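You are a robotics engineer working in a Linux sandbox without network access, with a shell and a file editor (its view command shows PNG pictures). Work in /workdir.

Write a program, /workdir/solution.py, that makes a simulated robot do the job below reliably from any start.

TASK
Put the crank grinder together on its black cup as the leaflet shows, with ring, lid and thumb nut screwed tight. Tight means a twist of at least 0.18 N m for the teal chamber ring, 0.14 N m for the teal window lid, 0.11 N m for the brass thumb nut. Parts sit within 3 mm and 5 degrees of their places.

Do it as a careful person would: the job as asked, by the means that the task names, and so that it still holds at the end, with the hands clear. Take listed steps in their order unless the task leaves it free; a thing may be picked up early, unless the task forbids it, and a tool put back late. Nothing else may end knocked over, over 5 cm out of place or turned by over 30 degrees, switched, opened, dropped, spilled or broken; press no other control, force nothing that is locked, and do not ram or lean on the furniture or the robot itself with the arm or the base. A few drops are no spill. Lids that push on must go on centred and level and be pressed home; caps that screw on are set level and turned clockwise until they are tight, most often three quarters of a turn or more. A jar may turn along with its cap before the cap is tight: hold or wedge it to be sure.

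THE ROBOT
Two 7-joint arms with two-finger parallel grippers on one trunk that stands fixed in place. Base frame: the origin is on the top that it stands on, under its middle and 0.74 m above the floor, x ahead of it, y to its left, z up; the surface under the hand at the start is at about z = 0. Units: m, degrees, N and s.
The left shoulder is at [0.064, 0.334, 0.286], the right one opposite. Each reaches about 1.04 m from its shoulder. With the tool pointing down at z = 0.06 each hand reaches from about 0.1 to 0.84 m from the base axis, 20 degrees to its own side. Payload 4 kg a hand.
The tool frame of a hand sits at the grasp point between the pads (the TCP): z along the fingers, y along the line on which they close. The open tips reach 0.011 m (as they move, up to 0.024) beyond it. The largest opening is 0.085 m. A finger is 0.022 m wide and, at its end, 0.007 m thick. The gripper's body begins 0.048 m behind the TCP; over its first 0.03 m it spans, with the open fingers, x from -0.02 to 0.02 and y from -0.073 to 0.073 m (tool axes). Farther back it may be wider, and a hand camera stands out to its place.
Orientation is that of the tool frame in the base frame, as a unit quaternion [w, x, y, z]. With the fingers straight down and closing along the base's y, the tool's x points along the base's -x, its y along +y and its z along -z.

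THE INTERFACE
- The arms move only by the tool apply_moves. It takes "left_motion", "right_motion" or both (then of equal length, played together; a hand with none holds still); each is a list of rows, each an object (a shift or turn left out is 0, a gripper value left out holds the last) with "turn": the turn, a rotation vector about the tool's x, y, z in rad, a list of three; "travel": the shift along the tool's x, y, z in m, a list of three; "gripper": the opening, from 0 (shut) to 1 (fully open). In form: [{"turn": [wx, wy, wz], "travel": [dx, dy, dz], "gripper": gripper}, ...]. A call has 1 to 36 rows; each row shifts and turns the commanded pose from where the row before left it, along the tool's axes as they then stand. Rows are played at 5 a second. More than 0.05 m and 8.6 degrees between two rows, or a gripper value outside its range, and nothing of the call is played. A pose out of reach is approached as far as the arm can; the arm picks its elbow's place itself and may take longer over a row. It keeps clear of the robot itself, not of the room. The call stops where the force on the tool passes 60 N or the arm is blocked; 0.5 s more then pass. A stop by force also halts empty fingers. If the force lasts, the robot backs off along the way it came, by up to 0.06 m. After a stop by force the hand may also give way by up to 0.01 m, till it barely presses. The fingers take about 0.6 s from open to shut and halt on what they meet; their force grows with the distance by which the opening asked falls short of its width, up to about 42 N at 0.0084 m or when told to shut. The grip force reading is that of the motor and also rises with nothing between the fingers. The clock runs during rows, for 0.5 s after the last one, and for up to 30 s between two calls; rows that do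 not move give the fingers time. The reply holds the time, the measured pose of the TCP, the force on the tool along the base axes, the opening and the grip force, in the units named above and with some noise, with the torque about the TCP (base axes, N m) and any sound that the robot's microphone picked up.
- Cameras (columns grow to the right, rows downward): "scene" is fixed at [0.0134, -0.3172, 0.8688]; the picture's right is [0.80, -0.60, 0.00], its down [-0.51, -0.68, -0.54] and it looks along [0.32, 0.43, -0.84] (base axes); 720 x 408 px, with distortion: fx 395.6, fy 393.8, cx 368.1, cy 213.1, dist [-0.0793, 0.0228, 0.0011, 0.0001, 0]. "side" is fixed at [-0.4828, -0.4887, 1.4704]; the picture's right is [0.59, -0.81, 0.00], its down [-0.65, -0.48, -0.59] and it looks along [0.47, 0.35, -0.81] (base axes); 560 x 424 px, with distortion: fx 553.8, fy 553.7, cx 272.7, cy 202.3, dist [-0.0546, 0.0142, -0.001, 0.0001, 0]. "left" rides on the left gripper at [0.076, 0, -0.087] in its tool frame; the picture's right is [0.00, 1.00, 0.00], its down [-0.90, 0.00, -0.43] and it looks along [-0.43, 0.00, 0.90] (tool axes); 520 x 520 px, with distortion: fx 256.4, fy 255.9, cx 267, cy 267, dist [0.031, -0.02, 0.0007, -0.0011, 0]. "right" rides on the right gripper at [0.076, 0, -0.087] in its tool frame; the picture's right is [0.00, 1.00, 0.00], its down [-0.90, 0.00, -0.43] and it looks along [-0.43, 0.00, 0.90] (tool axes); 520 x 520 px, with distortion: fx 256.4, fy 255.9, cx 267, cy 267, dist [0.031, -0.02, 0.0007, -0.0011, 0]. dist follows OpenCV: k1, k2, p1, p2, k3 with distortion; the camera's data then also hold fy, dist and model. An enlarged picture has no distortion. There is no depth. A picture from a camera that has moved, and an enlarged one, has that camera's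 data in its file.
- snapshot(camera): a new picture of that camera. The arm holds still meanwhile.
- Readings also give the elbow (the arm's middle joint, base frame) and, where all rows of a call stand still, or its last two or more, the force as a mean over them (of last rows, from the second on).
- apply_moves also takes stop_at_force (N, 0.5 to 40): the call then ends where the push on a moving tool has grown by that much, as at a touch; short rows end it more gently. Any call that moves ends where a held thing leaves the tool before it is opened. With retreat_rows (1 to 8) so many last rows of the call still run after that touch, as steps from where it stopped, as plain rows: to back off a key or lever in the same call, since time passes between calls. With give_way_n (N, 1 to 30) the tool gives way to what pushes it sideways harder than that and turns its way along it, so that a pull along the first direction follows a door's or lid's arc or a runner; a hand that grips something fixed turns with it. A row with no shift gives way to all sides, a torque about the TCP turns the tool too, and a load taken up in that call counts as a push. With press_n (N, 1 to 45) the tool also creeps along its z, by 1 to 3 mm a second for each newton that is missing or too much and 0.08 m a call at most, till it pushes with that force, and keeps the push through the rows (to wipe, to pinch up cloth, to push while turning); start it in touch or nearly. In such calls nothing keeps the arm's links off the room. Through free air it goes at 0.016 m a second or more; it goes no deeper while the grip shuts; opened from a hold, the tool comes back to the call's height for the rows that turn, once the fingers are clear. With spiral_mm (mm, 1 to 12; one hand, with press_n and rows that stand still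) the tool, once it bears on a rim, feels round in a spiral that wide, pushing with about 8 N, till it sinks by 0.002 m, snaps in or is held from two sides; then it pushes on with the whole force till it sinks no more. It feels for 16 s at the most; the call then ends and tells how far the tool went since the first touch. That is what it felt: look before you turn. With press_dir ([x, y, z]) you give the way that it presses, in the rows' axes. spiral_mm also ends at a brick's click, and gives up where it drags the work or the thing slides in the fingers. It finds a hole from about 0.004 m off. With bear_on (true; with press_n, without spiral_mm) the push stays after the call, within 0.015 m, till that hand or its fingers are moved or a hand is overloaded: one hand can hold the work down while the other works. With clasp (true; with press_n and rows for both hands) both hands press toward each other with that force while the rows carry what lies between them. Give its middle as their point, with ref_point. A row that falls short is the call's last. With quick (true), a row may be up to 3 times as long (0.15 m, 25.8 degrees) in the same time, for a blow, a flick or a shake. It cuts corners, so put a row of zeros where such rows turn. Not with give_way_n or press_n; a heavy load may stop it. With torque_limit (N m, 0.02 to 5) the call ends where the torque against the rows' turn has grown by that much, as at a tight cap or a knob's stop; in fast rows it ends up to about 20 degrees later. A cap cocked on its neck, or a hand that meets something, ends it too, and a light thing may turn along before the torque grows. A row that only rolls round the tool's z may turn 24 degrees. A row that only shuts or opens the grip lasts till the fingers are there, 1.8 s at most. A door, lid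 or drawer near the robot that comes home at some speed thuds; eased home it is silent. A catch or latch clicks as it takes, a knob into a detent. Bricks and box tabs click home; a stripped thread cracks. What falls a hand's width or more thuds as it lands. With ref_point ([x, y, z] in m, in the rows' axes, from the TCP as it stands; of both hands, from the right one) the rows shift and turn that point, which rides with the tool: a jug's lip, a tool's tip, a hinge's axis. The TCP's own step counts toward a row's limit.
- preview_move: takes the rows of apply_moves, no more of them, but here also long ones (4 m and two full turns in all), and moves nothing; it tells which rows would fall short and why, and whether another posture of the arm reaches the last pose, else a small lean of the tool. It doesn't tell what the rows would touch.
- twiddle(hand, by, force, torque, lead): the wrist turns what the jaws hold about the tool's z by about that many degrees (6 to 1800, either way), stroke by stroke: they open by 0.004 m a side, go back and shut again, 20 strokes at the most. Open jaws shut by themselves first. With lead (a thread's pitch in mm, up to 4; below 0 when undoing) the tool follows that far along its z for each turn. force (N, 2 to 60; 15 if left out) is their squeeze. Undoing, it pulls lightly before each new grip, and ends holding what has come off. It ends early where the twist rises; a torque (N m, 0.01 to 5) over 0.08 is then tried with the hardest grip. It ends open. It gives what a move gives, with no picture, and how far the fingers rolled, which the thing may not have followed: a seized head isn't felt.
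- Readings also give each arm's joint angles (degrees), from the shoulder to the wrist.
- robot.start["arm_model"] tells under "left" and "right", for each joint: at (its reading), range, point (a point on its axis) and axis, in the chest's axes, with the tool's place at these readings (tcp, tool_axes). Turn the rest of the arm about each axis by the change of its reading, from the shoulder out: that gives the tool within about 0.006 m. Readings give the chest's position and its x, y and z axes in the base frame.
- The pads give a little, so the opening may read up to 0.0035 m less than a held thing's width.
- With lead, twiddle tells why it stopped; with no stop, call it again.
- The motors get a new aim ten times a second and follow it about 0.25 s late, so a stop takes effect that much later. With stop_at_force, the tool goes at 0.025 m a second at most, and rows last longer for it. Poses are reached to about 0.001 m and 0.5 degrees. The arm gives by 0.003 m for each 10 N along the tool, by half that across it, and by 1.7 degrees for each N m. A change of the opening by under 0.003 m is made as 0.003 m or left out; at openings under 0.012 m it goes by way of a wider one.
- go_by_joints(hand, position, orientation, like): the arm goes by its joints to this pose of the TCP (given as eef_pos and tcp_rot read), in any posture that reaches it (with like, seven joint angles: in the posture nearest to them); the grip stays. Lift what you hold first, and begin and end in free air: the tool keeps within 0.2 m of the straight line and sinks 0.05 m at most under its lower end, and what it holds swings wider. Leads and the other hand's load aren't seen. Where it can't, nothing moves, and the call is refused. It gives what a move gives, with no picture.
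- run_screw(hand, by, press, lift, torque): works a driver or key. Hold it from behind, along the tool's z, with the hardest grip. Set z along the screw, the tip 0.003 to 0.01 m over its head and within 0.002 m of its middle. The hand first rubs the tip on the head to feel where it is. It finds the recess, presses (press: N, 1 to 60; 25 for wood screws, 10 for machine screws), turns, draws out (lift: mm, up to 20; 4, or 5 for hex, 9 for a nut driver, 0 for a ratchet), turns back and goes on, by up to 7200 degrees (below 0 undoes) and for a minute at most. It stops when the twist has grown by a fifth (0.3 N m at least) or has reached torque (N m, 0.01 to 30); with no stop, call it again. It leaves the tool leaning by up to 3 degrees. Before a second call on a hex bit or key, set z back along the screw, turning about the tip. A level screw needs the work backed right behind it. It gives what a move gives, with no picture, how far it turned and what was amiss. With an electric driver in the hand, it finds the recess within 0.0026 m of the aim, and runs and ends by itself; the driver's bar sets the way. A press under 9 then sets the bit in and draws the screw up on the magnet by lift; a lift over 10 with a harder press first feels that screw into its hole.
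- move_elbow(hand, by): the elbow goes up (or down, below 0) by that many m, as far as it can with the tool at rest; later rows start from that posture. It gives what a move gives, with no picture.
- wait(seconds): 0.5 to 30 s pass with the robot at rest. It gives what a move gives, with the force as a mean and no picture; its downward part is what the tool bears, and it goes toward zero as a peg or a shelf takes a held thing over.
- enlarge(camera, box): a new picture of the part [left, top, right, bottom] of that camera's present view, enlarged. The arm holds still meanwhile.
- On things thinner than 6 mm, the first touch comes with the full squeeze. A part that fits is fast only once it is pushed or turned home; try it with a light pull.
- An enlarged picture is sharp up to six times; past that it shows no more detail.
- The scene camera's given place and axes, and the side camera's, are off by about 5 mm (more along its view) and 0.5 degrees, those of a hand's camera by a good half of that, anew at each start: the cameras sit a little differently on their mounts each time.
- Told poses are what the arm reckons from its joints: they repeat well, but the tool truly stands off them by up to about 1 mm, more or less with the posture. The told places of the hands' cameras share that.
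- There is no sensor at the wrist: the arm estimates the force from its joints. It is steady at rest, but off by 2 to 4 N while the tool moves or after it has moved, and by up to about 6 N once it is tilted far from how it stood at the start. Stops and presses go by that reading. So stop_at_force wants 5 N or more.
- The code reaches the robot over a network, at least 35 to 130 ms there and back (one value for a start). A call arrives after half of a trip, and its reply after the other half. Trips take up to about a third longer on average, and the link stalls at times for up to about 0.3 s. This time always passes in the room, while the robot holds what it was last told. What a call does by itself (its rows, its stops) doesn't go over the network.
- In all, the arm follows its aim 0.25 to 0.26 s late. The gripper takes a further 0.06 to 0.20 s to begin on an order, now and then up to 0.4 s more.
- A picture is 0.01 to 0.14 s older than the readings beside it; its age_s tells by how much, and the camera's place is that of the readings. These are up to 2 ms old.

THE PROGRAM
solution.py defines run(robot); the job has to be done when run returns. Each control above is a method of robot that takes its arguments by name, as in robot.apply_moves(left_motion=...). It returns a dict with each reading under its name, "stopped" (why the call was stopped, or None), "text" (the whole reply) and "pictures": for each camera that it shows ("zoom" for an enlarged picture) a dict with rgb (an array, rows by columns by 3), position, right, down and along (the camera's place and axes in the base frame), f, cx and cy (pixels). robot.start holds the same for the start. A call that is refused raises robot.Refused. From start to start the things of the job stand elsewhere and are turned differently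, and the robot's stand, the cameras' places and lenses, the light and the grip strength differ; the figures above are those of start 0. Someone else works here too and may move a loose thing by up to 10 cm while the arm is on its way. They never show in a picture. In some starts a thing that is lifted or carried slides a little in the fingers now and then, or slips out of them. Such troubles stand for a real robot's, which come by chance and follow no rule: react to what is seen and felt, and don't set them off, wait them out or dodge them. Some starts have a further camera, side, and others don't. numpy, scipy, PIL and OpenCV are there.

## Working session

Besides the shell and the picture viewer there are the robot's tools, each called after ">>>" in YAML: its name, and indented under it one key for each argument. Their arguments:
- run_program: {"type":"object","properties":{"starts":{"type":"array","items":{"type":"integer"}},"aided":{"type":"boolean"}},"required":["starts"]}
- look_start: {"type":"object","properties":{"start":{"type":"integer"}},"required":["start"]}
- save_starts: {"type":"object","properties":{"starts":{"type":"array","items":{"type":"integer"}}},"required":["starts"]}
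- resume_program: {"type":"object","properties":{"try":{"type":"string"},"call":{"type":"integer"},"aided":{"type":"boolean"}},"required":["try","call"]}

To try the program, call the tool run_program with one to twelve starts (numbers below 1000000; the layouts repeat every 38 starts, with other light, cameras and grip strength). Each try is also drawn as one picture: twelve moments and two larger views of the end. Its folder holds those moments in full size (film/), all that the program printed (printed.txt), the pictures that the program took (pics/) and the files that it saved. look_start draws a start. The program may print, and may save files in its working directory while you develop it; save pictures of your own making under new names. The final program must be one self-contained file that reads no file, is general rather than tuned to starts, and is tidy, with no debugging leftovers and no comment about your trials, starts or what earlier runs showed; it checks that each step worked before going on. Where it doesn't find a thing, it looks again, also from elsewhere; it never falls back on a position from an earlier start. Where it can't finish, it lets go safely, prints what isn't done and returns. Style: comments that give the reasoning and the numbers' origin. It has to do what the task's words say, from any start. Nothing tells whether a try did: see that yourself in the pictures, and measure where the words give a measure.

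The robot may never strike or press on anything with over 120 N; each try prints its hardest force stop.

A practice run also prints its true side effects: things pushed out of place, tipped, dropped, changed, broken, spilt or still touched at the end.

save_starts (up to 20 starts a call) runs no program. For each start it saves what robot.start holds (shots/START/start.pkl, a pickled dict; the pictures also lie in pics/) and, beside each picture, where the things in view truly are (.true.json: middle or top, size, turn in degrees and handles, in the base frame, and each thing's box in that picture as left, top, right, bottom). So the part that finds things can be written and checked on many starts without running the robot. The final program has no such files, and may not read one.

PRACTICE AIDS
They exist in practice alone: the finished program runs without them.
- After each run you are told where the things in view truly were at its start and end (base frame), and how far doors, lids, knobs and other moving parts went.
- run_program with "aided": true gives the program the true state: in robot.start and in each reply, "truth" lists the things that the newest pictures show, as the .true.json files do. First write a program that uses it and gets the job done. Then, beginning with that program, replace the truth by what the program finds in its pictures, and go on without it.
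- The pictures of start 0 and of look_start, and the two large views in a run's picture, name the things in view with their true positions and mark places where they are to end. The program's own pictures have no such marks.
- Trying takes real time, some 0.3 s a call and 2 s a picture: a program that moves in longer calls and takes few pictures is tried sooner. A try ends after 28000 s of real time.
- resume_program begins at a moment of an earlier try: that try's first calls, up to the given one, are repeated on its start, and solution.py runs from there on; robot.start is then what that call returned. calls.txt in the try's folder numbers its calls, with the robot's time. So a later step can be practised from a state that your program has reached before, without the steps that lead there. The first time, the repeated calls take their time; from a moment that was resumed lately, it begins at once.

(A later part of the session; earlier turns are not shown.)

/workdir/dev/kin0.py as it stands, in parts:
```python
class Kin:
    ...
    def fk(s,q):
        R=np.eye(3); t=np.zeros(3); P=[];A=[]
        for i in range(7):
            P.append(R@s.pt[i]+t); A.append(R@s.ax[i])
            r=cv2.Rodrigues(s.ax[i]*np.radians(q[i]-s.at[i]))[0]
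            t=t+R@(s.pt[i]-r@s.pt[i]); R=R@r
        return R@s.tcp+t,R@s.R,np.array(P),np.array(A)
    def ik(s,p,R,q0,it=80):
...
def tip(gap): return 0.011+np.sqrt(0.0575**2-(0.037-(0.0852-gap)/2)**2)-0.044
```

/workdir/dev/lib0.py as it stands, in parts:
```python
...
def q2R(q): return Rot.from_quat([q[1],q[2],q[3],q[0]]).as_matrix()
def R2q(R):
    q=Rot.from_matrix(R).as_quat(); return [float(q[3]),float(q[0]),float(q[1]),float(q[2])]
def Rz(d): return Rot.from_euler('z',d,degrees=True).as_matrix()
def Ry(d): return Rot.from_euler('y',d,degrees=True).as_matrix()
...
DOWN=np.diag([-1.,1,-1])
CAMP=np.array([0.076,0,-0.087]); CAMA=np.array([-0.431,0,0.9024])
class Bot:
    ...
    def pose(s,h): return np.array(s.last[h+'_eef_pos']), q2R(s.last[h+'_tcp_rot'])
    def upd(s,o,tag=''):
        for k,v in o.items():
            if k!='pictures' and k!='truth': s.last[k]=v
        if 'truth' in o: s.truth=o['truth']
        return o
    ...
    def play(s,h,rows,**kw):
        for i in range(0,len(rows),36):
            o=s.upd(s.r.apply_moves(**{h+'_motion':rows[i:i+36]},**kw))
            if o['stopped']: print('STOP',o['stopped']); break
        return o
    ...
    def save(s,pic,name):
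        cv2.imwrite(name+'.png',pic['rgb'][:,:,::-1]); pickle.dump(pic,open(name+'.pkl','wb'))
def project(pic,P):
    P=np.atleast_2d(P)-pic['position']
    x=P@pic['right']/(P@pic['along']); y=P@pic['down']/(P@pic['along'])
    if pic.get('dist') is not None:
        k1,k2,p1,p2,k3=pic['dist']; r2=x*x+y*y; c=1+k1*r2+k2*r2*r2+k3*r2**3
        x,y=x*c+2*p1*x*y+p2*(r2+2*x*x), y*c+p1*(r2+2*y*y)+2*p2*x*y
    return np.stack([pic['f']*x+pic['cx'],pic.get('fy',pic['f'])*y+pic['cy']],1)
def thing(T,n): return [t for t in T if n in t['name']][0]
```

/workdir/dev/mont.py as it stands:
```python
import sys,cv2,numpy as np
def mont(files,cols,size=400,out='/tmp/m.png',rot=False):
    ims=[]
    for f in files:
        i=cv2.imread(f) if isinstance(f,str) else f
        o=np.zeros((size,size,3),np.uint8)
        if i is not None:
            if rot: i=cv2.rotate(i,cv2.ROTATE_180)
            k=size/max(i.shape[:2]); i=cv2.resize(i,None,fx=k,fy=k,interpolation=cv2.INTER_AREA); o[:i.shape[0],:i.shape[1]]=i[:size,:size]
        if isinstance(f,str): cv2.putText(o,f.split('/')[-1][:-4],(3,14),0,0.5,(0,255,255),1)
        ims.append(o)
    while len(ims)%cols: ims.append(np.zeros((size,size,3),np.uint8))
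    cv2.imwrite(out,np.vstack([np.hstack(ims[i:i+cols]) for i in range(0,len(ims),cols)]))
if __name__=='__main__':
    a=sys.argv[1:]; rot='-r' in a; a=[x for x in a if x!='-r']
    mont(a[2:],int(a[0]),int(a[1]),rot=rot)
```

View /tmp/m.png

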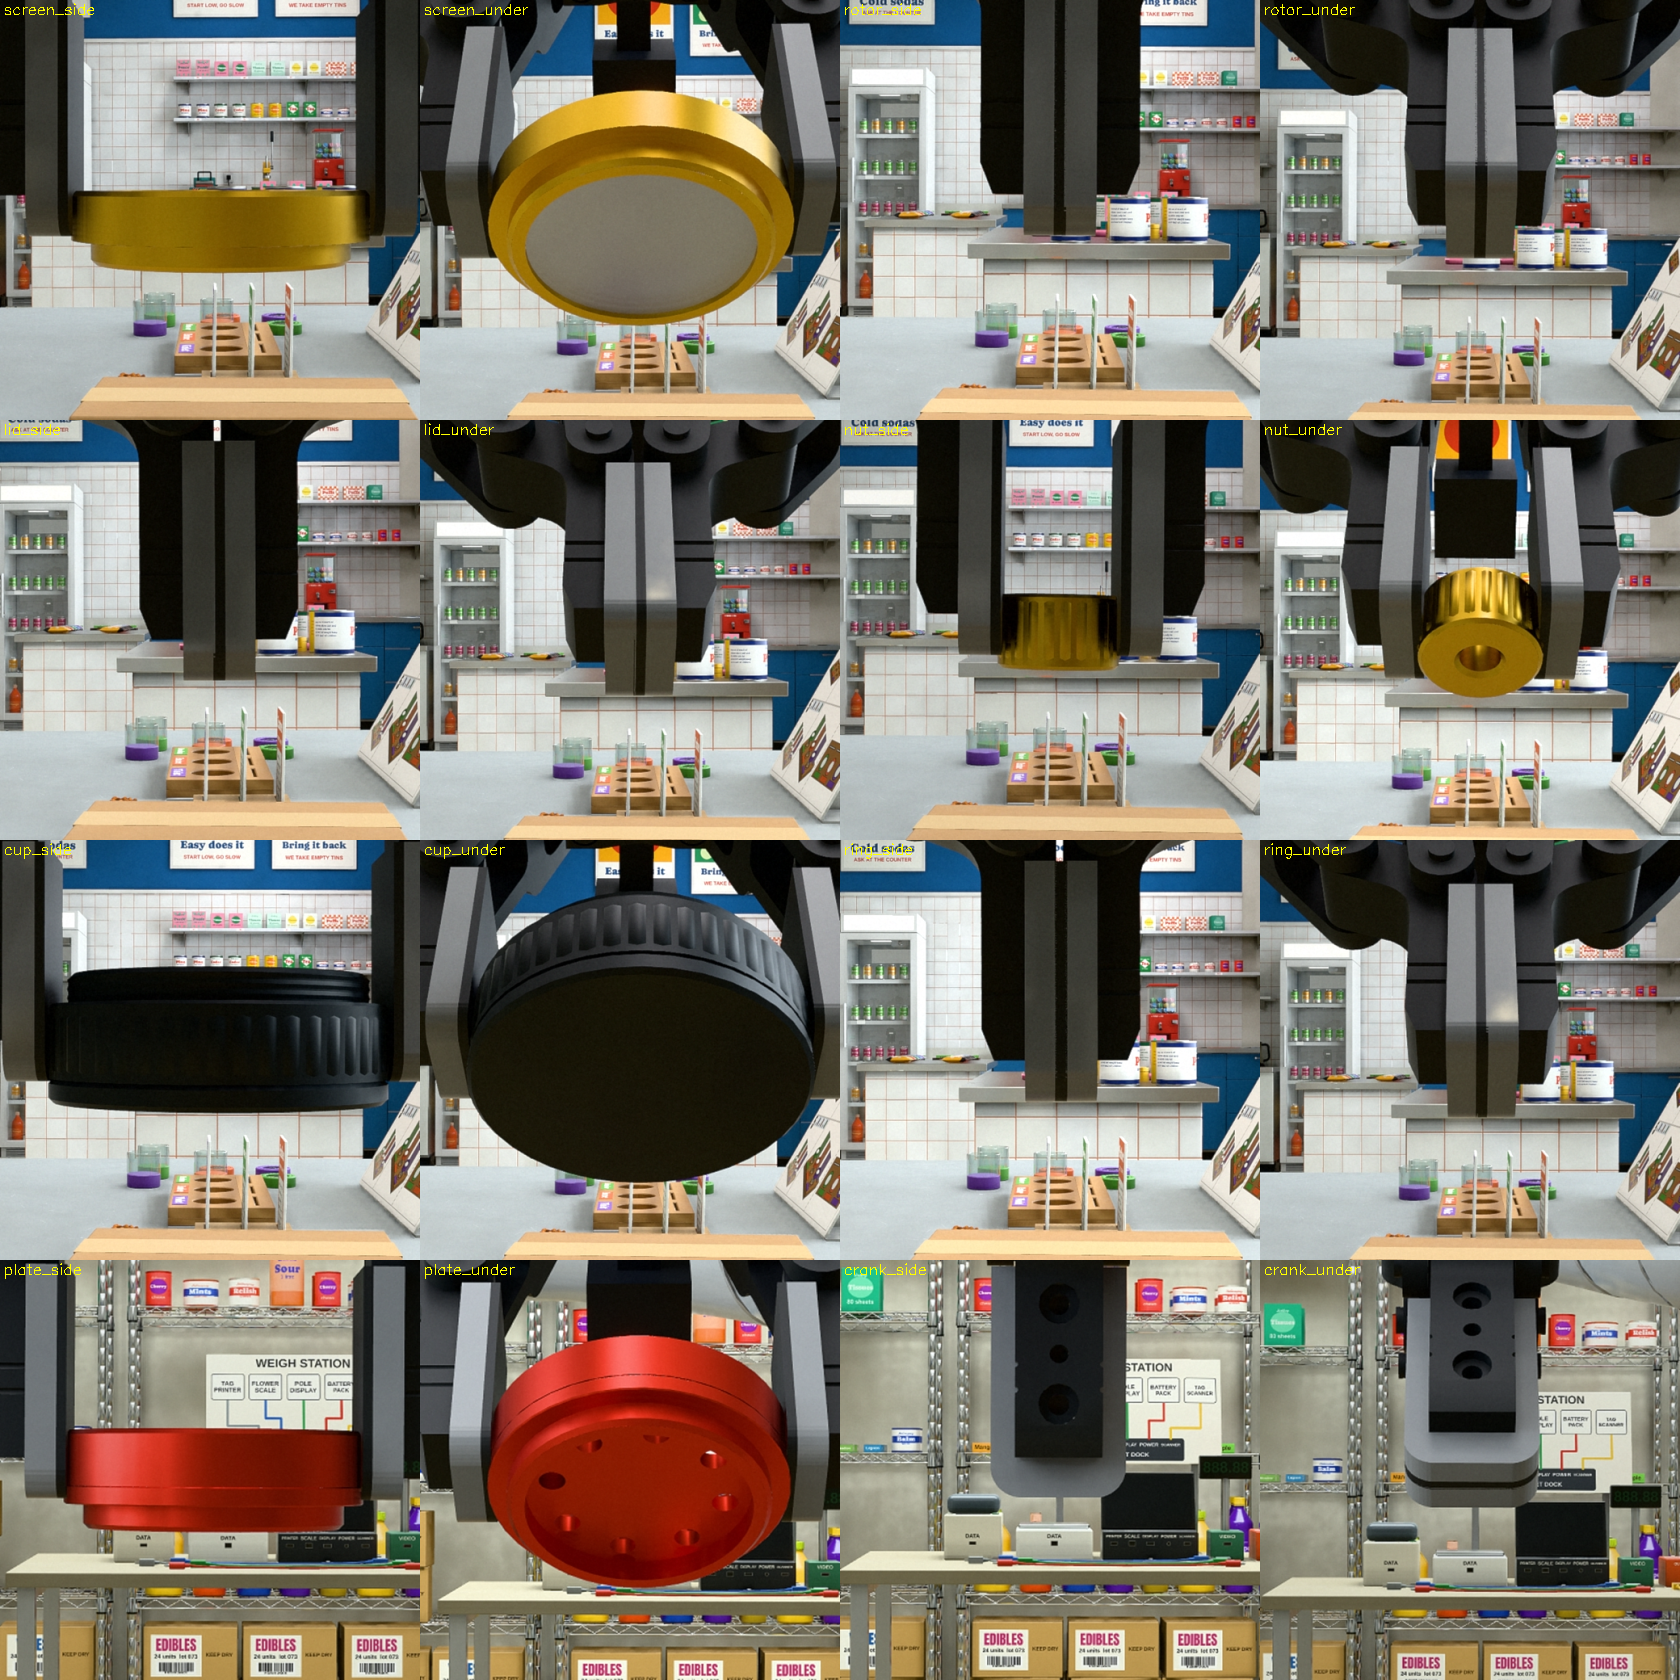

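```bash
cd /workdir
cat > /tmp/t.py <<'EOF'
exec(open('dev/lib0.py').read()); exec(open('dev/kin0.py').read())
for s in (0,5):
  st=pickle.load(open(f'shots/{s}/start.pkl','rb'))
  for h,sg in (('left',1),('right',-1)):
    k=Kin(st,h)
    p,R,P,A=k.fk(np.zeros(7)); print(h,p,R.round(3).tolist()); print(np.c_[P,A])
    for yaw in (0,):
        print(k.ik(np.array([0.45,0.33*sg,0.05]),Rz(yaw)@DOWN,[0,40,0,100,0,40,-90*sg]))
import json
B={'l':np.array([.06,.33]),'r':np.array([.06,-.33])}
for s in range(38):
    t=json.load(open(f'shots/{s}/pics/000_scene.true.json'))['things']
    lf=thing(t,'leaflet'); a=np.radians(lf['yaw']); ex=np.array([np.cos(a),np.sin(a)]); ey=np.array([-ex[1],ex[0]])
    out=[];near=[]
    P=np.array([x['centre'][:2] for x in t[:8]])
    for x in t[:8]:
        c=np.array(x['centre'][:2]); dl,dr=[np.linalg.norm(c-B[k]) for k in 'lr']
        ok=[0.26<d<0.66 for d in (dl,dr)]
        if not any(ok) or np.linalg.norm(c)<0.17 or min(dl,dr)<0.16: out.append(f"{x['name'].split()[-1]}{c} L{dl:.2f} R{dr:.2f}")
    D=np.linalg.norm(P[:,None]-P[None],axis=2)+np.eye(8)
    dd=(P-lf['centre'][:2])
    fr=-(dd@ey)-0.0965; fr[np.abs(dd@ex)>0.3]=1
    print(s,'minsep %.3f'%D.min(),'leaf %.3f'%fr.min(),out)
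EOF
python3 /tmp/t.py; cat runs/004_start0/pics/*zoom.json | head -c 600
```

```text
left [0.0601 0.3286 1.3304] [[-1.0, 0.0, 0.0], [-0.0, -1.0, -0.0], [0.0, -0.0, 1.0]]
[[ 0.06    0.33    0.1575  0.      0.     -1.    ]
 [ 0.06    0.3354  0.2858 -0.      1.      0.    ]
 [ 0.06    0.3417  0.4962 -0.     -0.0001  1.    ]
 [ 0.06    0.3354  0.7066 -0.0001  1.      0.    ]
 [ 0.06    0.329   0.915   0.     -0.      1.    ]
 [ 0.06    0.3289  1.0209 -0.0001  1.      0.0001]
 [ 0.0601  0.3286  1.1884  0.0001 -0.      1.    ]]
[  16.4209   35.4573   23.2788  117.2452  -25.5202   32.1488 -155.0964]
right [ 0.06   -0.3288  1.3305] [[-1.0, -0.0, -0.0], [0.0, -1.0, -0.0], [-0.0, -0.0, 1.0]]
[[ 0.06   -0.33    0.1575  0.      0.      1.    ]
 [ 0.06   -0.3354  0.2858 -0.0001  1.      0.    ]
 [ 0.0599 -0.3418  0.4962  0.0001  0.     -1.    ]
 [ 0.06   -0.3354  0.7066 -0.0001  1.      0.0001]
 [ 0.06   -0.3291  0.915  -0.      0.0001 -1.    ]
 [ 0.06   -0.3289  1.021  -0.      1.      0.    ]
 [ 0.06   -0.3287  1.1885  0.0001  0.     -1.    ]]
[-16.7222  36.915  -23.3228 115.9097  26.4425  32.2854 154.882 ]
left [0.0599 0.3288 1.3303] [[-1.0, 0.0, 0.0], [-0.0, -1.0, 0.0], [0.0, 0.0, 1.0]]
[[ 0.0599  0.3301  0.1573  0.      0.     -1.    ]
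 [ 0.0599  0.3355  0.2856 -0.0004  1.      0.    ]
 [ 0.0599  0.3419  0.496  -0.0001  0.0001  1.    ]
 [ 0.0598  0.3355  0.7064 -0.0003  1.     -0.    ]
 [ 0.0599  0.3292  0.9148  0.      0.0001  1.    ]
 [ 0.0598  0.329   1.0208 -0.0004  1.     -0.0001]
 [ 0.0599  0.3288  1.1883  0.0001  0.0001  1.    ]]
[  16.4713   35.454    23.2967  117.1995  -25.4951   32.1911 -155.1484]
right [ 0.06   -0.3285  1.3302] [[-1.0, 0.0, 0.0], [-0.0, -1.0, 0.0], [0.0, 0.0, 1.0]]
[[ 0.0601 -0.3299  0.1573  0.      0.      1.    ]
 [ 0.0601 -0.3353  0.2856 -0.0004  1.      0.    ]
 [ 0.0601 -0.3416  0.496  -0.0001  0.     -1.    ]
 [ 0.0601 -0.3353  0.7064 -0.0005  1.     -0.    ]
 [ 0.06   -0.3289  0.9148 -0.     -0.0001 -1.    ]
 [ 0.0601 -0.3287  1.0207 -0.0004  1.     -0.    ]
 [ 0.06   -0.3285  1.1881 -0.0002 -0.0001 -1.    ]]
[-16.7706  36.878  -23.3339 115.9288  26.4216  32.2859 154.9136]
0 minsep 0.097 leaf 0.063 []
1 minsep 0.101 leaf 0.093 ['plate[ 0.14  -0.061] L0.40 R0.28', 'rotor[0.174 0.361] L0.12 R0.70']
2 minsep 0.097 leaf 0.098 ['cup[0.128 0.06 ] L0.28 R0.40', 'screen[0.025 0.227] L0.11 R0.56', 'rotor[ 0.112 -0.055] L0.39 R0.28']
3 minsep 0.069 leaf 0.085 ['cup[0.162 0.245] L0.13 R0.58']
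4 minsep 0.075 leaf 0.071 []
5 minsep 0.098 leaf 0.140 ['plate[ 0.202 -0.327] L0.67 R0.14']
6 minsep 0.082 leaf 0.060 []
7 minsep 0.111 leaf 0.093 ['ring[ 0.182 -0.33 ] L0.67 R0.12']
8 minsep 0.073 leaf 0.065 ['plate[ 0.133 -0.2  ] L0.54 R0.15', 'lid[0.235 0.339] L0.18 R0.69', 'nut[0.151 0.041] L0.30 R0.38']
9 minsep 0.071 leaf 0.112 []
10 minsep 0.078 leaf 0.140 ['screen[0.293 0.292] L0.24 R0.66', 'plate[ 0.22  -0.331] L0.68 R0.16', 'lid[0.163 0.243] L0.13 R0.58', 'nut[0.16  0.029] L0.32 R0.37']
11 minsep 0.098 leaf 0.064 []
12 minsep 0.080 leaf 0.077 ['screen[0.178 0.269] L0.13 R0.61', 'plate[ 0.262 -0.316] L0.68 R0.20']
13 minsep 0.129 leaf 0.053 ['cup[0.165 0.259] L0.13 R0.60', 'lid[0.056 0.126] L0.20 R0.46']
14 minsep 0.095 leaf 0.121 ['nut[ 0.201 -0.333] L0.68 R0.14']
15 minsep 0.060 leaf 0.072 ['screen[0.227 0.379] L0.17 R0.73']
16 minsep 0.098 leaf 0.094 ['screen[0.275 0.298] L0.22 R0.66', 'lid[0.155 0.307] L0.10 R0.64', 'nut[ 0.105 -0.087] L0.42 R0.25']
17 minsep 0.073 leaf 0.163 ['rotor[0.282 0.364] L0.22 R0.73', 'ring[ 0.162 -0.04 ] L0.38 R0.31']
18 minsep 0.096 leaf 0.094 []
19 minsep 0.077 leaf 0.074 []
20 minsep 0.133 leaf 0.063 []
21 minsep 0.084 leaf 0.053 ['screen[0.158 0.341] L0.10 R0.68']
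22 minsep 0.096 leaf 0.026 ['crank[ 0.279 -0.301] L0.67 R0.22']
23 minsep 0.092 leaf 0.067 ['crank[ 0.134 -0.239] L0.57 R0.12', 'lid[0.253 0.364] L0.20 R0.72']
24 minsep 0.084 leaf 0.145 []
25 minsep 0.088 leaf 0.076 []
26 minsep 0.099 leaf 0.123 ['lid[0.31  0.332] L0.25 R0.71', 'nut[ 0.179 -0.265] L0.61 R0.14']
27 minsep 0.085 leaf 0.103 ['rotor[-0.028  0.252] L0.12 R0.59', 'crank[ 0.139 -0.228] L0.56 R0.13', 'ring[0.127 0.096] L0.24 R0.43', 'lid[0.204 0.266] L0.16 R0.61', 'nut[ 0.055 -0.214] L0.54 R0.12']
28 minsep 0.087 leaf 0.116 ['screen[0.044 0.225] L0.11 R0.56', 'plate[0.135 0.061] L0.28 R0.40', 'lid[0.123 0.188] L0.16 R0.52', 'nut[-0.034  0.073] L0.27 R0.41']
29 minsep 0.077 leaf 0.139 ['cup[ 0.107 -0.004] L0.34 R0.33', 'ring[ 0.226 -0.47 ] L0.82 R0.22', 'nut[ 0.15  -0.519] L0.85 R0.21']
30 minsep 0.055 leaf 0.113 ['screen[0.309 0.287] L0.25 R0.67']
31 minsep 0.091 leaf 0.074 []
32 minsep 0.088 leaf 0.069 ['cup[ 0.23  -0.331] L0.68 R0.17']
33 minsep 0.081 leaf 0.068 []
34 minsep 0.060 leaf 0.114 ['cup[0.109 0.209] L0.13 R0.54', 'crank[ 0.193 -0.28 ] L0.62 R0.14']
35 minsep 0.107 leaf 0.082 ['screen[0.173 0.357] L0.12 R0.70', 'nut[ 0.271 -0.32 ] L0.68 R0.21']
36 minsep 0.118 leaf 0.072 []
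37 minsep 0.078 leaf 0.096 ['screen[0.21  0.354] L0.15 R0.70', 'rotor[0.201 0.277] L0.15 R0.62', 'crank[ 0.186 -0.24 ] L0.58 R0.15', 'ring[0.101 0.103] L0.23 R0.43']
{"position": [0.3065, 0.421, 0.1124], "right": [0.0005, 1.0, -0.0004], "down": [0.9022, -0.0002, 0.4313], "along": [0.4313, -0.0006, -0.9022], "f": 846.0, "cx": 262.9, "cy": 117.5, "age_s": 0.02}{"position": [0.2797, -0.0492, 0.2187], "right": [-1.0, -0.0018, 0.0046], "down": [0.0046, 0.0013, 1.0], "along": [-0.0019, 1.0, -0.0012], "f": 1331.6, "cx": 262.4, "cy": 285.8, "age_s": 0.047}{"position": [0.2801, 0.2065, 0.3214], "right": [1.0, 0.0013, -0.0046], "down": [0.0032, -0.9032, 0.4293], "along": [-0.0037, -0.4293, -0.9032], "f": 830.6, "cx": 261.2, "cy": 112.0, "age_s": 0.048}{"position": [
```

```bash
cd /workdir/runs/004_start0; python3 /workdir/dev/mont.py -r 4 400 screen_own0.png screen_own1.png lid_own0.png nut_own0.png nut_own1.png cup_own0.png plate_own0.png crank_own0.png
```

```text
(no output)
```

View /tmp/m.png

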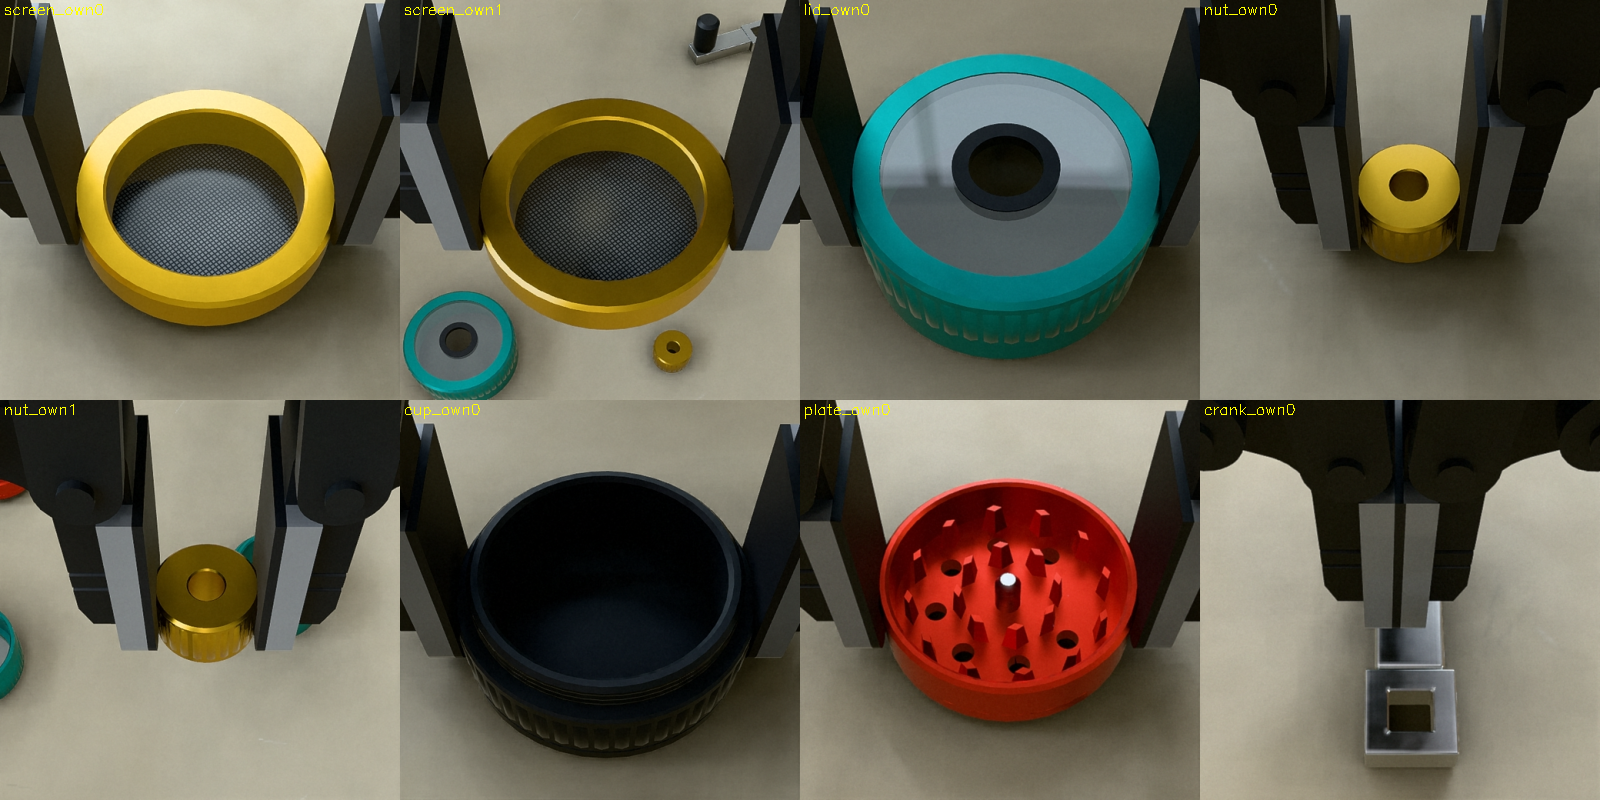

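```bash
cd /workdir && cat >> dev/kin0.py <<'EOF'
def rot(axis,a):
    a=np.asarray(a,float); c,s=np.cos(a),np.sin(a); M=np.zeros(a.shape+(3,3)); i,j={'x':(1,2),'y':(2,0),'z':(0,1)}[axis]
    M[...,3-i-j,3-i-j]=1; M[...,i,i]=c; M[...,j,j]=c; M[...,j,i]=s; M[...,i,j]=-s
    return M
class SRS:
    def __init__(s,start,h):
        k=Kin(start,h); p,R,P,A=k.fk(np.zeros(7)); s.k=k
        s.sign=np.sign(A[:,1]+A[:,2]); s.R0=R; s.S=np.array([P[0,0],P[0,1],P[1,2]])
        s.L=np.array([P[3,2]-P[1,2],P[5,2]-P[3,2],p[2]-P[5,2]]); s.rng=k.rng
    def ik(s,p,R,phi=0.,flip=False):
        p=np.asarray(p,float); L1,L2,L3=s.L; W=p-L3*R[...,:,2]; v=W-s.S; d=np.linalg.norm(v,axis=-1); u=v/d[...,None]
        t4=np.arccos(np.clip((d*d-L1*L1-L2*L2)/(2*L1*L2),-1,1)); al=np.arccos(np.clip((d*d+L1*L1-L2*L2)/(2*L1*d),-1,1))
        side=np.cross([0,0,1.],u); side/=np.linalg.norm(side,axis=-1,keepdims=True); up=np.cross(u,side)
        ph=np.radians(phi)+0*d; n=np.cos(ph)[...,None]*up+np.sin(ph)[...,None]*side
        e=np.cos(al)[...,None]*u+np.sin(al)[...,None]*n
        t1=np.arctan2(e[...,1],e[...,0]); t2=np.arccos(e[...,2]); A=rot('z',t1)@rot('y',t2)
        ax=np.einsum('...ji,...j->...i',A,np.cross(n,u)); t3=np.arctan2(-ax[...,0],ax[...,1])
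        M=np.swapaxes(A@rot('z',t3)@rot('y',t4),-1,-2)@R@s.R0.T
        f=-1 if flip else 1
        t6=f*np.arccos(np.clip(M[...,2,2],-1,1)); t5=np.arctan2(f*M[...,1,2],f*M[...,0,2]); t7=np.arctan2(f*M[...,2,1],-f*M[...,2,0])
        return np.degrees(np.stack([t1,t2,t3,t4,t5,t6,t7],-1))*s.sign
    def swivel(s,q):
        p,R,P,A=s.k.fk(q); u=P[5]-s.S; u/=np.linalg.norm(u); side=np.cross([0,0,1.],u); side/=np.linalg.norm(side); up=np.cross(u,side)
        n=np.cross(u,A[3]*s.sign[3]); return np.degrees(np.arctan2(n@side,n@up))
EOF
cat > /tmp/t.py <<'EOF'
exec(open('dev/lib0.py').read()); exec(open('dev/kin0.py').read())
st=pickle.load(open(f'shots/0/start.pkl','rb'))
for h in ('left','right'):
    m=SRS(st,h); q=np.array(st[h+'_joint angles']); ph=m.swivel(q); print(ph,q, m.ik(st[h+'_eef_pos'],q2R(st[h+'_tcp_rot']),ph))
    for ph in (0,30):
        q=m.ik([.35,0,.05],Rz(130)@DOWN,ph); p,R,_,_=m.k.fk(q); print(q,p,Rot.from_matrix(R@(Rz(130)@DOWN).T).as_rotvec(degrees=True),m.swivel(q))
for s in range(0,38,3):
    st=pickle.load(open(f'shots/{s}/start.pkl','rb'))
    print(s,[(round(SRS(st,h).swivel(st[h+'_joint angles'])),st[h+'_joint angles'],st[h+'_tcp_rot']) for h in ('left','right')])
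EOF
python3 /tmp/t.py
cat > dev/e3.py <<'EOF'
def look(b,h,c,name,half=0.04):
    p0,R=b.pose(h); cp=p0+R@CAMP
    pic=dict(position=cp,right=R@np.array([0,1.,0]),down=R@np.array([-0.9024,0,-0.431]),along=R@CAMA,f=256.4,cx=267,cy=267)
    u=project(pic,c)[0]; w=256*half/((c-cp)@pic['along'])
    o=b.r.enlarge(camera=h,box=[int(u[0]-w),int(u[1]-w),int(u[0]+w),int(u[1]+w)]); b.save(o['pictures']['zoom'],name)
    pickle.dump({k:b.pose(k) for k in ('left','right')},open(name+'_pose.pk','wb'))
def run(robot):
    b=Bot(robot); T=robot.start['truth']; M={h:SRS(robot.start,h) for h in ('left','right')}
    def jump(h,p,R,phi=0):
        q=M[h].ik(p,R,phi)
        try: o=b.upd(robot.go_by_joints(hand=h,position=list(map(float,p)),orientation=R2q(R),like=q.tolist()))
        except robot.Refused as e: print('REFUSED',e); return
        print('jump',h,o['time_s'],q.round(),o[h+'_joint angles'],(b.pose(h)[0]-p)*1000,o['stopped'],o['text'][:80].replace('\n','|'))
    def go(h,p,R,g=None,**k):
        b.go(h,p,R,g,**k); print('     swivel %.1f'%M[h].swivel(b.last[h+'_joint angles']))
    b.go('left',[0.49,0.354,0.36],DOWN); b.go('right',[0.53,-0.1,0.36],DOWN)
    F=Rz(180)@DOWN
    jump('right',[0.35,-0.45,0.40],F)
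    jump('left',[0.35,0.1,0.36],F)
    go('left',[0.35,0.1,0.12],F)
    go('left',[0.25,-0.15,0.12],F)
    go('left',[0.38,0.40,0.12],F)
    go('left',[0.33,0.0,0.12],F)
    for a in (90,180,90,0,-90,-120,0):
        go('left',[0.33,0.0,0.12],Rz(a)@F)
    # photographs of the left hand from the right hand
    go('left',[0.33,0.15,0.25],F)
    RO=Rz(70)@Ry(-64.5)@DOWN
    cam=np.array([0.33,0.15,0.32])-0.36*(RO@CAMA)
    RO=Rot.from_rotvec(np.pi*(RO@CAMA)).as_matrix()@RO
    jump('right',cam-RO@CAMP,RO)
    for a in (-20,70):
        go('left',[0.33,0.15,0.22],Rz(a)@F,1)
        o=robot.enlarge(camera='right',box=[130,110,400,380]); b.save(o['pictures']['zoom'],f'hand{a}'); pickle.dump(b.pose('left'),open(f'hand{a}_pose.pk','wb'))
    go('left',[0.33,0.15,0.22],Rz(a)@F,0.2)
    o=robot.enlarge(camera='right',box=[130,110,400,380]); b.save(o['pictures']['zoom'],f'handshut')
    o=robot.snapshot(camera='side'); b.save(o['pictures']['side'],f'sideview')
    RO2=RO; cam2=cam
    for n,w,zt in [('rotor',.012,.017),('lid',.056,.008),('ring',.056,.015),('crank',.012,.001)]:
        h='left'; oh='right'
        go(oh,cam-RO@CAMP-0.1*(RO@CAMA)+[0,0,0.1],RO)
        T=robot.snapshot(camera='side')['truth']
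        t=thing(T,n); c=np.array(t['centre']); R=Rz(-40)@F
        if n=='crank': R=Rz(t['yaw']+180)@DOWN
        g=min(1,(w+0.02)/0.085)
        go(h,[c[0],c[1],0.10],R,g)
        pg=np.array([c[0],c[1],zt+tip(w)])
        go(h,pg,R,step=0.02); b.go(h,pg,R)
        o=b.play(h,[{'gripper':0}]); print(n,'gap',o[h+'_finger_gap'],o[h+'_grip_force'],o[h+'_wrist_force'],b.pose(h)[0])
        look(b,h,c,n+'_own0')
        go(h,[c[0],c[1],0.10],R)
        ps=np.array([0.33,0.15,0.20+tip(w)])
        RS=Rz(-110)@F if n!='crank' else Rz(-20)@F
        go(h,ps,RS)
        cam3=np.array([0.33,0.15,0.20])-0.19*(RO@CAMA)
        go(oh,cam3-RO@CAMP,RO)
        pp,RR=b.pose(h); look(b,oh,pp+RR[:,2]*(tip(w)-0.003),n+'_side',0.035)
        look(b,h,pp+RR[:,2]*(tip(w)-0.003),n+'_own1')
        ax=RO[:,1]*np.sign(np.cross(RO[:,1],[0,0,-1])@-(RO@CAMA))
        go(h,ps,Rot.from_rotvec(ax*0.7).as_matrix()@RS)
        pp,RR=b.pose(h); look(b,oh,pp+RR[:,2]*(tip(w)-0.003),n+'_under',0.035)
        go(h,ps,RS)
        go(oh,cam-RO@CAMP-0.1*(RO@CAMA)+[0,0,0.1],RO)
        go(h,[c[0],c[1],0.10],R)
        go(h,pg+[0,0,0.001],R,step=0.02)
        b.play(h,[{'gripper':g}])
        go(h,[c[0],c[1],0.10],R)
EOF
cat dev/lib0.py dev/kin0.py dev/e3.py > solution.py
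```

```text
-39.85897735145848 [  43.2   32.7   75.    93.4  -32.1   79.1 -144.1] [  40.9197   33.963    72.3872   91.7136  -32.8711   78.8324 -144.7335]
[ 48.6914  38.0431   0.     107.0228   0.0044  34.9297   1.2991] [ 0.349  -0.0008  0.05  ] [ 0.003  -0.0035  0.0087] -0.027026708276476484
[ 20.5679  45.7016 -43.5492 107.0228  43.7107  45.5338 -37.9596] [0.3449 0.0045 0.0563] [ 0.0068 -0.004   0.0065] 29.975338727443045
-21.08289258664152 [  8.4  36.5 -32.9  72.6  19.6  76.3 139.3] [  7.9944  35.6424 -33.4035  73.4631  19.3542  76.3163 139.0982]
[ 48.6914  38.0374   0.     107.0308  -0.0097  34.9294 -98.6856] [0.3489 0.0008 0.05  ] [0.0112 0.0003 0.0116] 0.02103336322146513
[ 76.8203  45.6974  43.553  107.0308 -43.7136  45.5356 -59.4278] [0.3537 0.0057 0.0437] [0.0065 0.0013 0.0084] 30.005990313085004
0 [(-40, [43.2, 32.7, 75.0, 93.4, -32.1, 79.1, -144.1], [0.0, 0.0, 1.0, 0.0]), (-21, [8.4, 36.5, -32.9, 72.6, 19.6, 76.3, 139.3], [0.001, 0.0, 1.0, 0.0])]
3 [(-21, [9.0, 22.0, 48.9, 85.4, -16.6, 80.2, -139.3], [-0.001, 0.0, 1.0, 0.0]), (0, [48.2, 23.0, -0.7, 71.2, 0.3, 85.7, 131.2], [0.001, 0.0, 1.0, 0.001])]
6 [(10, [-0.2, 17.1, -30.5, 95.6, 9.1, 69.9, 147.5], [-0.001, -0.001, 1.0, 0.0]), (-32, [-19.3, 33.8, -56.8, 87.0, 28.8, 74.9, 139.3], [0.0, 0.0, 1.0, 0.0])]
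9 [(16, [-6.0, 19.8, -42.3, 91.0, 13.7, 74.4, 141.8], [0.001, 0.0, 1.0, -0.001]), (-15, [-16.3, 14.9, -48.3, 87.2, 11.1, 82.8, 147.6], [0.0, 0.0, 1.0, 0.001])]
12 [(14, [10.2, 25.4, -29.7, 89.6, 13.2, 68.5, 137.6], [-0.001, 0.0, 1.0, 0.0]), (-43, [-37.9, 33.1, -78.6, 84.5, 32.6, 88.2, 140.6], [0.003, -0.001, 1.0, 0.0])]
15 [(25, [-19.1, 28.9, -48.5, 90.7, 22.6, 70.6, 146.6], [0.0, 0.0, 1.0, -0.001]), (-15, [1.1, 20.3, -37.0, 84.8, 12.3, 79.0, 141.3], [0.0, 0.0, 1.0, 0.0])]
18 [(28, [-28.3, 25.8, -58.4, 84.3, 22.0, 82.2, 149.4], [0.0, 0.0, 1.0, 0.0]), (-16, [-10.0, 18.4, -44.9, 91.1, 13.3, 76.0, 143.3], [0.0, 0.0, 1.0, 0.0])]
21 [(-17, [17.3, 22.5, 39.7, 90.8, -14.9, 72.1, -155.0], [0.001, 0.001, 1.0, 0.0]), (-14, [12.2, 25.3, -28.9, 85.4, 12.5, 72.5, 137.4], [0.0, 0.001, 1.0, 0.0])]
24 [(14, [7.5, 24.4, -30.7, 92.4, 13.3, 66.8, 138.9], [0.0, 0.0, 1.0, 0.0]), (-50, [-38.4, 39.9, -82.0, 92.1, 39.8, 83.2, 133.1], [0.001, 0.0, 1.0, 0.0])]
27 [(42, [-59.6, 30.7, -87.7, 96.7, 30.9, 83.0, 148.2], [0.0, 0.0, 1.0, 0.0]), (-3, [35.9, 15.5, -8.2, 81.7, 2.2, 82.9, 135.9], [0.0, 0.0, 1.0, 0.0])]
30 [(16, [-8.6, 20.4, -42.9, 97.4, 14.9, 67.9, 141.8], [0.001, -0.001, 1.0, 0.0]), (-35, [-27.4, 31.1, -65.5, 82.9, 28.2, 83.8, 142.2], [0.001, 0.0, 1.0, 0.0])]
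33 [(24, [-5.7, 33.2, -42.0, 82.9, 22.6, 72.5, 141.6], [0.0, 0.0, 1.0, 0.0]), (-37, [-25.4, 32.9, -65.2, 83.6, 29.9, 82.3, 139.8], [0.001, 0.0, 1.0, 0.0])]
36 [(10, [-12.6, 11.8, -38.7, 92.2, 7.5, 78.5, 152.9], [0.001, -0.001, 1.0, 0.0]), (-12, [9.5, 20.1, -28.1, 79.7, 9.4, 82.6, 142.6], [0.0, 0.0, 1.0, 0.0])]
```

>>> run_program:
  starts: [0]
  aided: true

```text
start 0: the program crashed; ended at 122 s after 86 calls; force stops 0; side effects: none; picture: runs/005_start0/film.png
truly, at the start (base frame, m): black catch cup middle [0.354, 0.243, 0.011], turned -9.0 degrees; gold sifting screen middle [0.383, 0.421, 0.006], turned -52.0 degrees; red toothed plate middle [0.413, -0.121, 0.008], turned -172.0 degrees; purple rotor middle [0.274, 0.189, 0.021], turned 47.0 degrees; grinder crank middle [0.19, -0.154, 0.015], turned 22.0 degrees; teal chamber ring middle [0.238, -0.024, 0.017], turned 103.0 degrees; teal window lid middle [0.352, 0.076, 0.011], turned -58.0 degrees; brass thumb nut middle [0.242, 0.075, 0.006], turned -39.0 degrees; leaflet middle [0.596, 0.135, 0.133], turned -95.0 degrees; stock carton middle [0.3, 0.63, 0.045], turned -93.0 degrees; stock carton middle [0.3, -0.37, 0.045], turned -87.0 degrees
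truly, at the end (base frame, m): 
 -27.8, 30.9, 3.7]
     swivel -14.0
go left t=102.4 err [-0.6    -0.5     0.8426] rot [-0.186  -0.1761  0.2686] F [-1.0, -1.3, 0.4] q [79.6, 37.8, 23.0, 116.8, -28.0, 30.5, 3.2]
ring gap 0.0553 41.7 [-1.2, -0.8, 0.1] [ 0.2378 -0.0245  0.0361]
go left t=106.2 err [ 0.1 -0.1 -0.9] rot [-0.2154  0.0784 -0.2403] F [-0.6, 1.0, -2.8] q [83.2, 30.2, 28.0, 114.0, -21.5, 40.8, -1.7]
     swivel -14.4
go left t=108.6 err [-1.5     0.9     0.4426] rot [ 0.0376 -0.2533  0.3031] F [0.4, -0.9, -2.3] q [53.0, 8.0, 21.9, 115.8, -3.3, 56.7, 80.2]
     swivel -3.9
go right t=109.4 err [ -33.4681 -239.0175  209.9251] rot [-16.1145 -11.4448  11.4162] F [1.0, -1.9, 0.9] q [-74.5, 53.9, -58.1, 145.1, -60.2, 63.2, 175.5]
     swivel -43.5
go left t=111.5 err [ 0.8    -0.1    -0.2574] rot [-0.2787 -0.0266  0.0922] F [-0.6, 2.8, 0.3] q [15.1, 17.8, 20.9, 120.6, -44.9, 71.0, 142.1]
     swivel -7.2
go left t=113.4 err [-0.1    -0.3     0.0426] rot [ 0.0938  0.0657 -0.1098] F [1.2, -0.3, -0.8] q [46.6, 8.4, 14.8, 115.1, -2.4, 57.0, 79.5]
     swivel -2.8
go right t=114.2 err [ 59.8814  14.0105 -10.1342] rot [-16.1145 -11.4448  11.4162] F [1.0, -1.6, 1.2] q [-74.6, 53.7, -58.1, 144.9, -60.0, 63.4, 175.2]
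     swivel -43.3
STOP stopped in row 9 (left hand): the held thing left the tool; the commanded pose is now the measured one
go left t=116.9 err [-1.1 -0.3 -1.2] rot [ 0.0685 -0.1469 -0.1327] F [0.3, 2.0, 0.3] q [78.4, 29.3, 20.6, 113.8, -15.4, 39.4, -8.1]
     swivel -10.5
go left t=118.4 err [-0.3    -0.1    -0.2574] rot [ 0.1762 -0.1861 -0.1327] F [0.9, 1.3, 1.0] q [74.6, 37.0, 15.9, 116.3, -19.3, 29.2, -4.7]
     swivel -9.6
go left t=120.8 err [ 1.1 -0.1  0.6] rot [-0.323   0.1176  0.3764] F [0.4, -0.3, -1.8] q [76.9, 29.0, 19.5, 113.7, -15.1, 39.6, -8.4]
     swivel -9.8
go right t=121.6 err [ 59.7814  12.8105 -10.1342] rot [-15.8052 -10.99    11.3035] F [1.3, -1.5, 0.6] q [-74.6, 54.0, -57.9, 144.9, -59.9, 63.5, 175.0]
     swivel -43.4
Traceback (most recent call last):
  File "solution.py", line 142, in run
    t=thing(T,n); c=np.array(t['centre']); R=Rz(-40)@F
  File "solution.py", line 50, in thing
    def thing(T,n): return [t for t in T if n in t['name']][0]
                           ~~~~~~~~~~~~~~~~~~~~~~~~~~~~~~~~^^^
IndexError: list index out of range
```

```bash
cd /workdir/runs/005_start0; head -48 printed.txt | sed -e 's/rot \[[^]]*\]//' -e 's/F \[[^]]*\]//' | paste -sd' ' | sed -e 's/ go /\ngo /g' -e 's/ jump/\njump/g' | cut -c1-230; grep -n "STOP\|gap" printed.txt;  python3 /workdir/dev/mont.py 4 400 hand-20.png hand70.png handshut.png sideview.png rotor_side.png rotor_under.png rotor_own0.png rotor_own1.png lid_side.png lid_under.png ring_own0.png ring_own1.png
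```

```text
go left t=1.2 err [-0.4 -0.1  0.6]   q [43.1, 28.2, 77.4, 79.4, -27.5, 93.3, -149.2]
go right t=2.5 err [-0.8  0.1  0.8]   q [10.0, 33.2, -34.0, 56.1, 18.0, 95.0, 142.2] REFUSED it found no way there; nothing moved
jump left 9.0 [ 38.   8.  -0.  88.   0.  84. -38.] [38.0, 8.0, -0.3, 88.1, -0.1, 84.0, -38.1] [ 0.  -0.7  0.1] None time_s: 9.0|left_eef_pos: [0.35, 0.0993, 0.3601]|left_tcp_rot: [0.0, 1.0, -0.002
go left t=10.8 err [ 0.4 -0.1 -0.2]   q [37.3, 23.8, -0.9, 116.3, 0.3, 39.9, -38.8]      swivel 0.3
go left t=13.3 err [-0.9  1.5 -0.9]   q [67.8, 38.5, -1.0, 88.0, 1.0, 53.6, -69.1]      swivel 0.6
go left t=16.6 err [1.2 0.3 0.6]   q [-9.2, 19.5, 4.3, 123.9, -2.5, 36.6, 15.3]      swivel -1.6
go left t=19.3 err [-0.2 -1.  -0.4]   q [50.4, 29.4, -0.6, 105.9, 0.8, 44.8, -51.4]      swivel 0.3
go left t=22.3 err [ 0.7  0.8 -0.2]   q [66.8, 30.2, 23.7, 106.9, -16.5, 46.2, -124.6]      swivel -12.4
go left t=25.3 err [-0.5 -0.6 -0.6]   q [97.0, 56.1, 83.5, 107.6, -58.4, 75.1, -175.7]      swivel -61.5
go left t=29.1 err [ 0.2 -0.3 -0.4]   q [90.9, 42.9, 64.6, 107.5, -45.4, 60.3, -96.8]      swivel -40.9
go left t=32.1 err [ 0.1 -0.1 -0.2]   q [79.0, 33.7, 41.7, 107.3, -28.7, 49.9, -23.2]      swivel -23.1
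go left t=35.1 err [-0.2 -0.  -0.8]   q [62.4, 29.7, 16.9, 106.5, -11.6, 45.6, 50.7]      swivel -8.8
go left t=36.5 err [-0.1  0.4  0.8]   q [57.3, 29.0, 9.5, 106.5, -6.4, 44.8, 75.5]      swivel -4.9
go left t=40.3 err [-0.1  0.2 -1.2]   q [78.7, 33.5, 41.4, 107.7, -29.1, 49.4, -22.6]      swivel -22.8
go left t=41.9 err [ 0.6 -0.3  0.6]   q [80.7, 7.6, 53.8, 112.4, -7.2, 63.3, -23.8]      swivel -8.7 REFUSED it found no way there; nothing moved
go left t=43.2 err [-0.8  0.1 -0.5]   q [76.0, 10.3, 49.1, 116.1, -8.6, 57.6, -2.6]      swivel -10.3
go left t=46.3 err [ 0.2  0.4 -0.1]   q [92.0, 16.2, 72.7, 116.3, -17.8, 60.1, -80.9]      swivel -20.5
go left t=47.7 err [ 0.6 -0.6 -0.4]   q [91.8, 16.4, 72.5, 116.2, -17.9, 60.2, -80.8]      swivel -20.7
go right t=51.7 err [54.6814 12.4105 -4.0342]   q [-75.4, 49.0, -56.8, 145.0, -59.8, 67.4, 175.6]      swivel -39.5
go left t=55.2 err [ 0.5  0.4 -0.5]   q [59.4, 17.2, 32.5, 138.5, -19.8, 28.1, 29.8]      swivel -10.5
go left t=56.5 err [0.1    0.1    0.2014]   q [46.0, 27.8, 16.8, 141.7, -34.2, 13.8, 42.1]      swivel -8.1
go left t=57.3 err [0.     0.3    0.4014]   q [45.7, 27.7, 16.6, 141.8, -34.3, 13.7, 42.2] rotor gap 0.0121 41.7 [0.0, -0.3, -0.4] [0.2741 0.1893 0.0419]
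go left t=59.6 err [-0.3 -0.2 -0.4]   q [61.5, 17.4, 35.0, 138.5, -21.1, 28.5, 30.7]      swivel -11.3
go left t=62.0 err [ 1.2    -0.7     0.3014]   q [54.5, 8.3, 24.2, 114.6, -4.2, 58.1, 81.6]      swivel -4.5
go right t=62.8 err [ -36.2681 -238.9175  213.1251]   q [-74.9, 50.7, -57.6, 145.1, -60.1, 65.5, 175.5]
43:rotor gap 0.0121 41.7 [0.0, -0.3, -0.4] [0.2741 0.1893 0.0419]
69:lid gap 0.0556 41.0 [-1.4, 0.8, -0.3] [0.3523 0.0755 0.0284]
95:ring gap 0.0553 41.7 [-1.2, -0.8, 0.1] [ 0.2378 -0.0245  0.0361]
108:STOP stopped in row 9 (left hand): the held thing left the tool; the commanded pose is now the measured one
```

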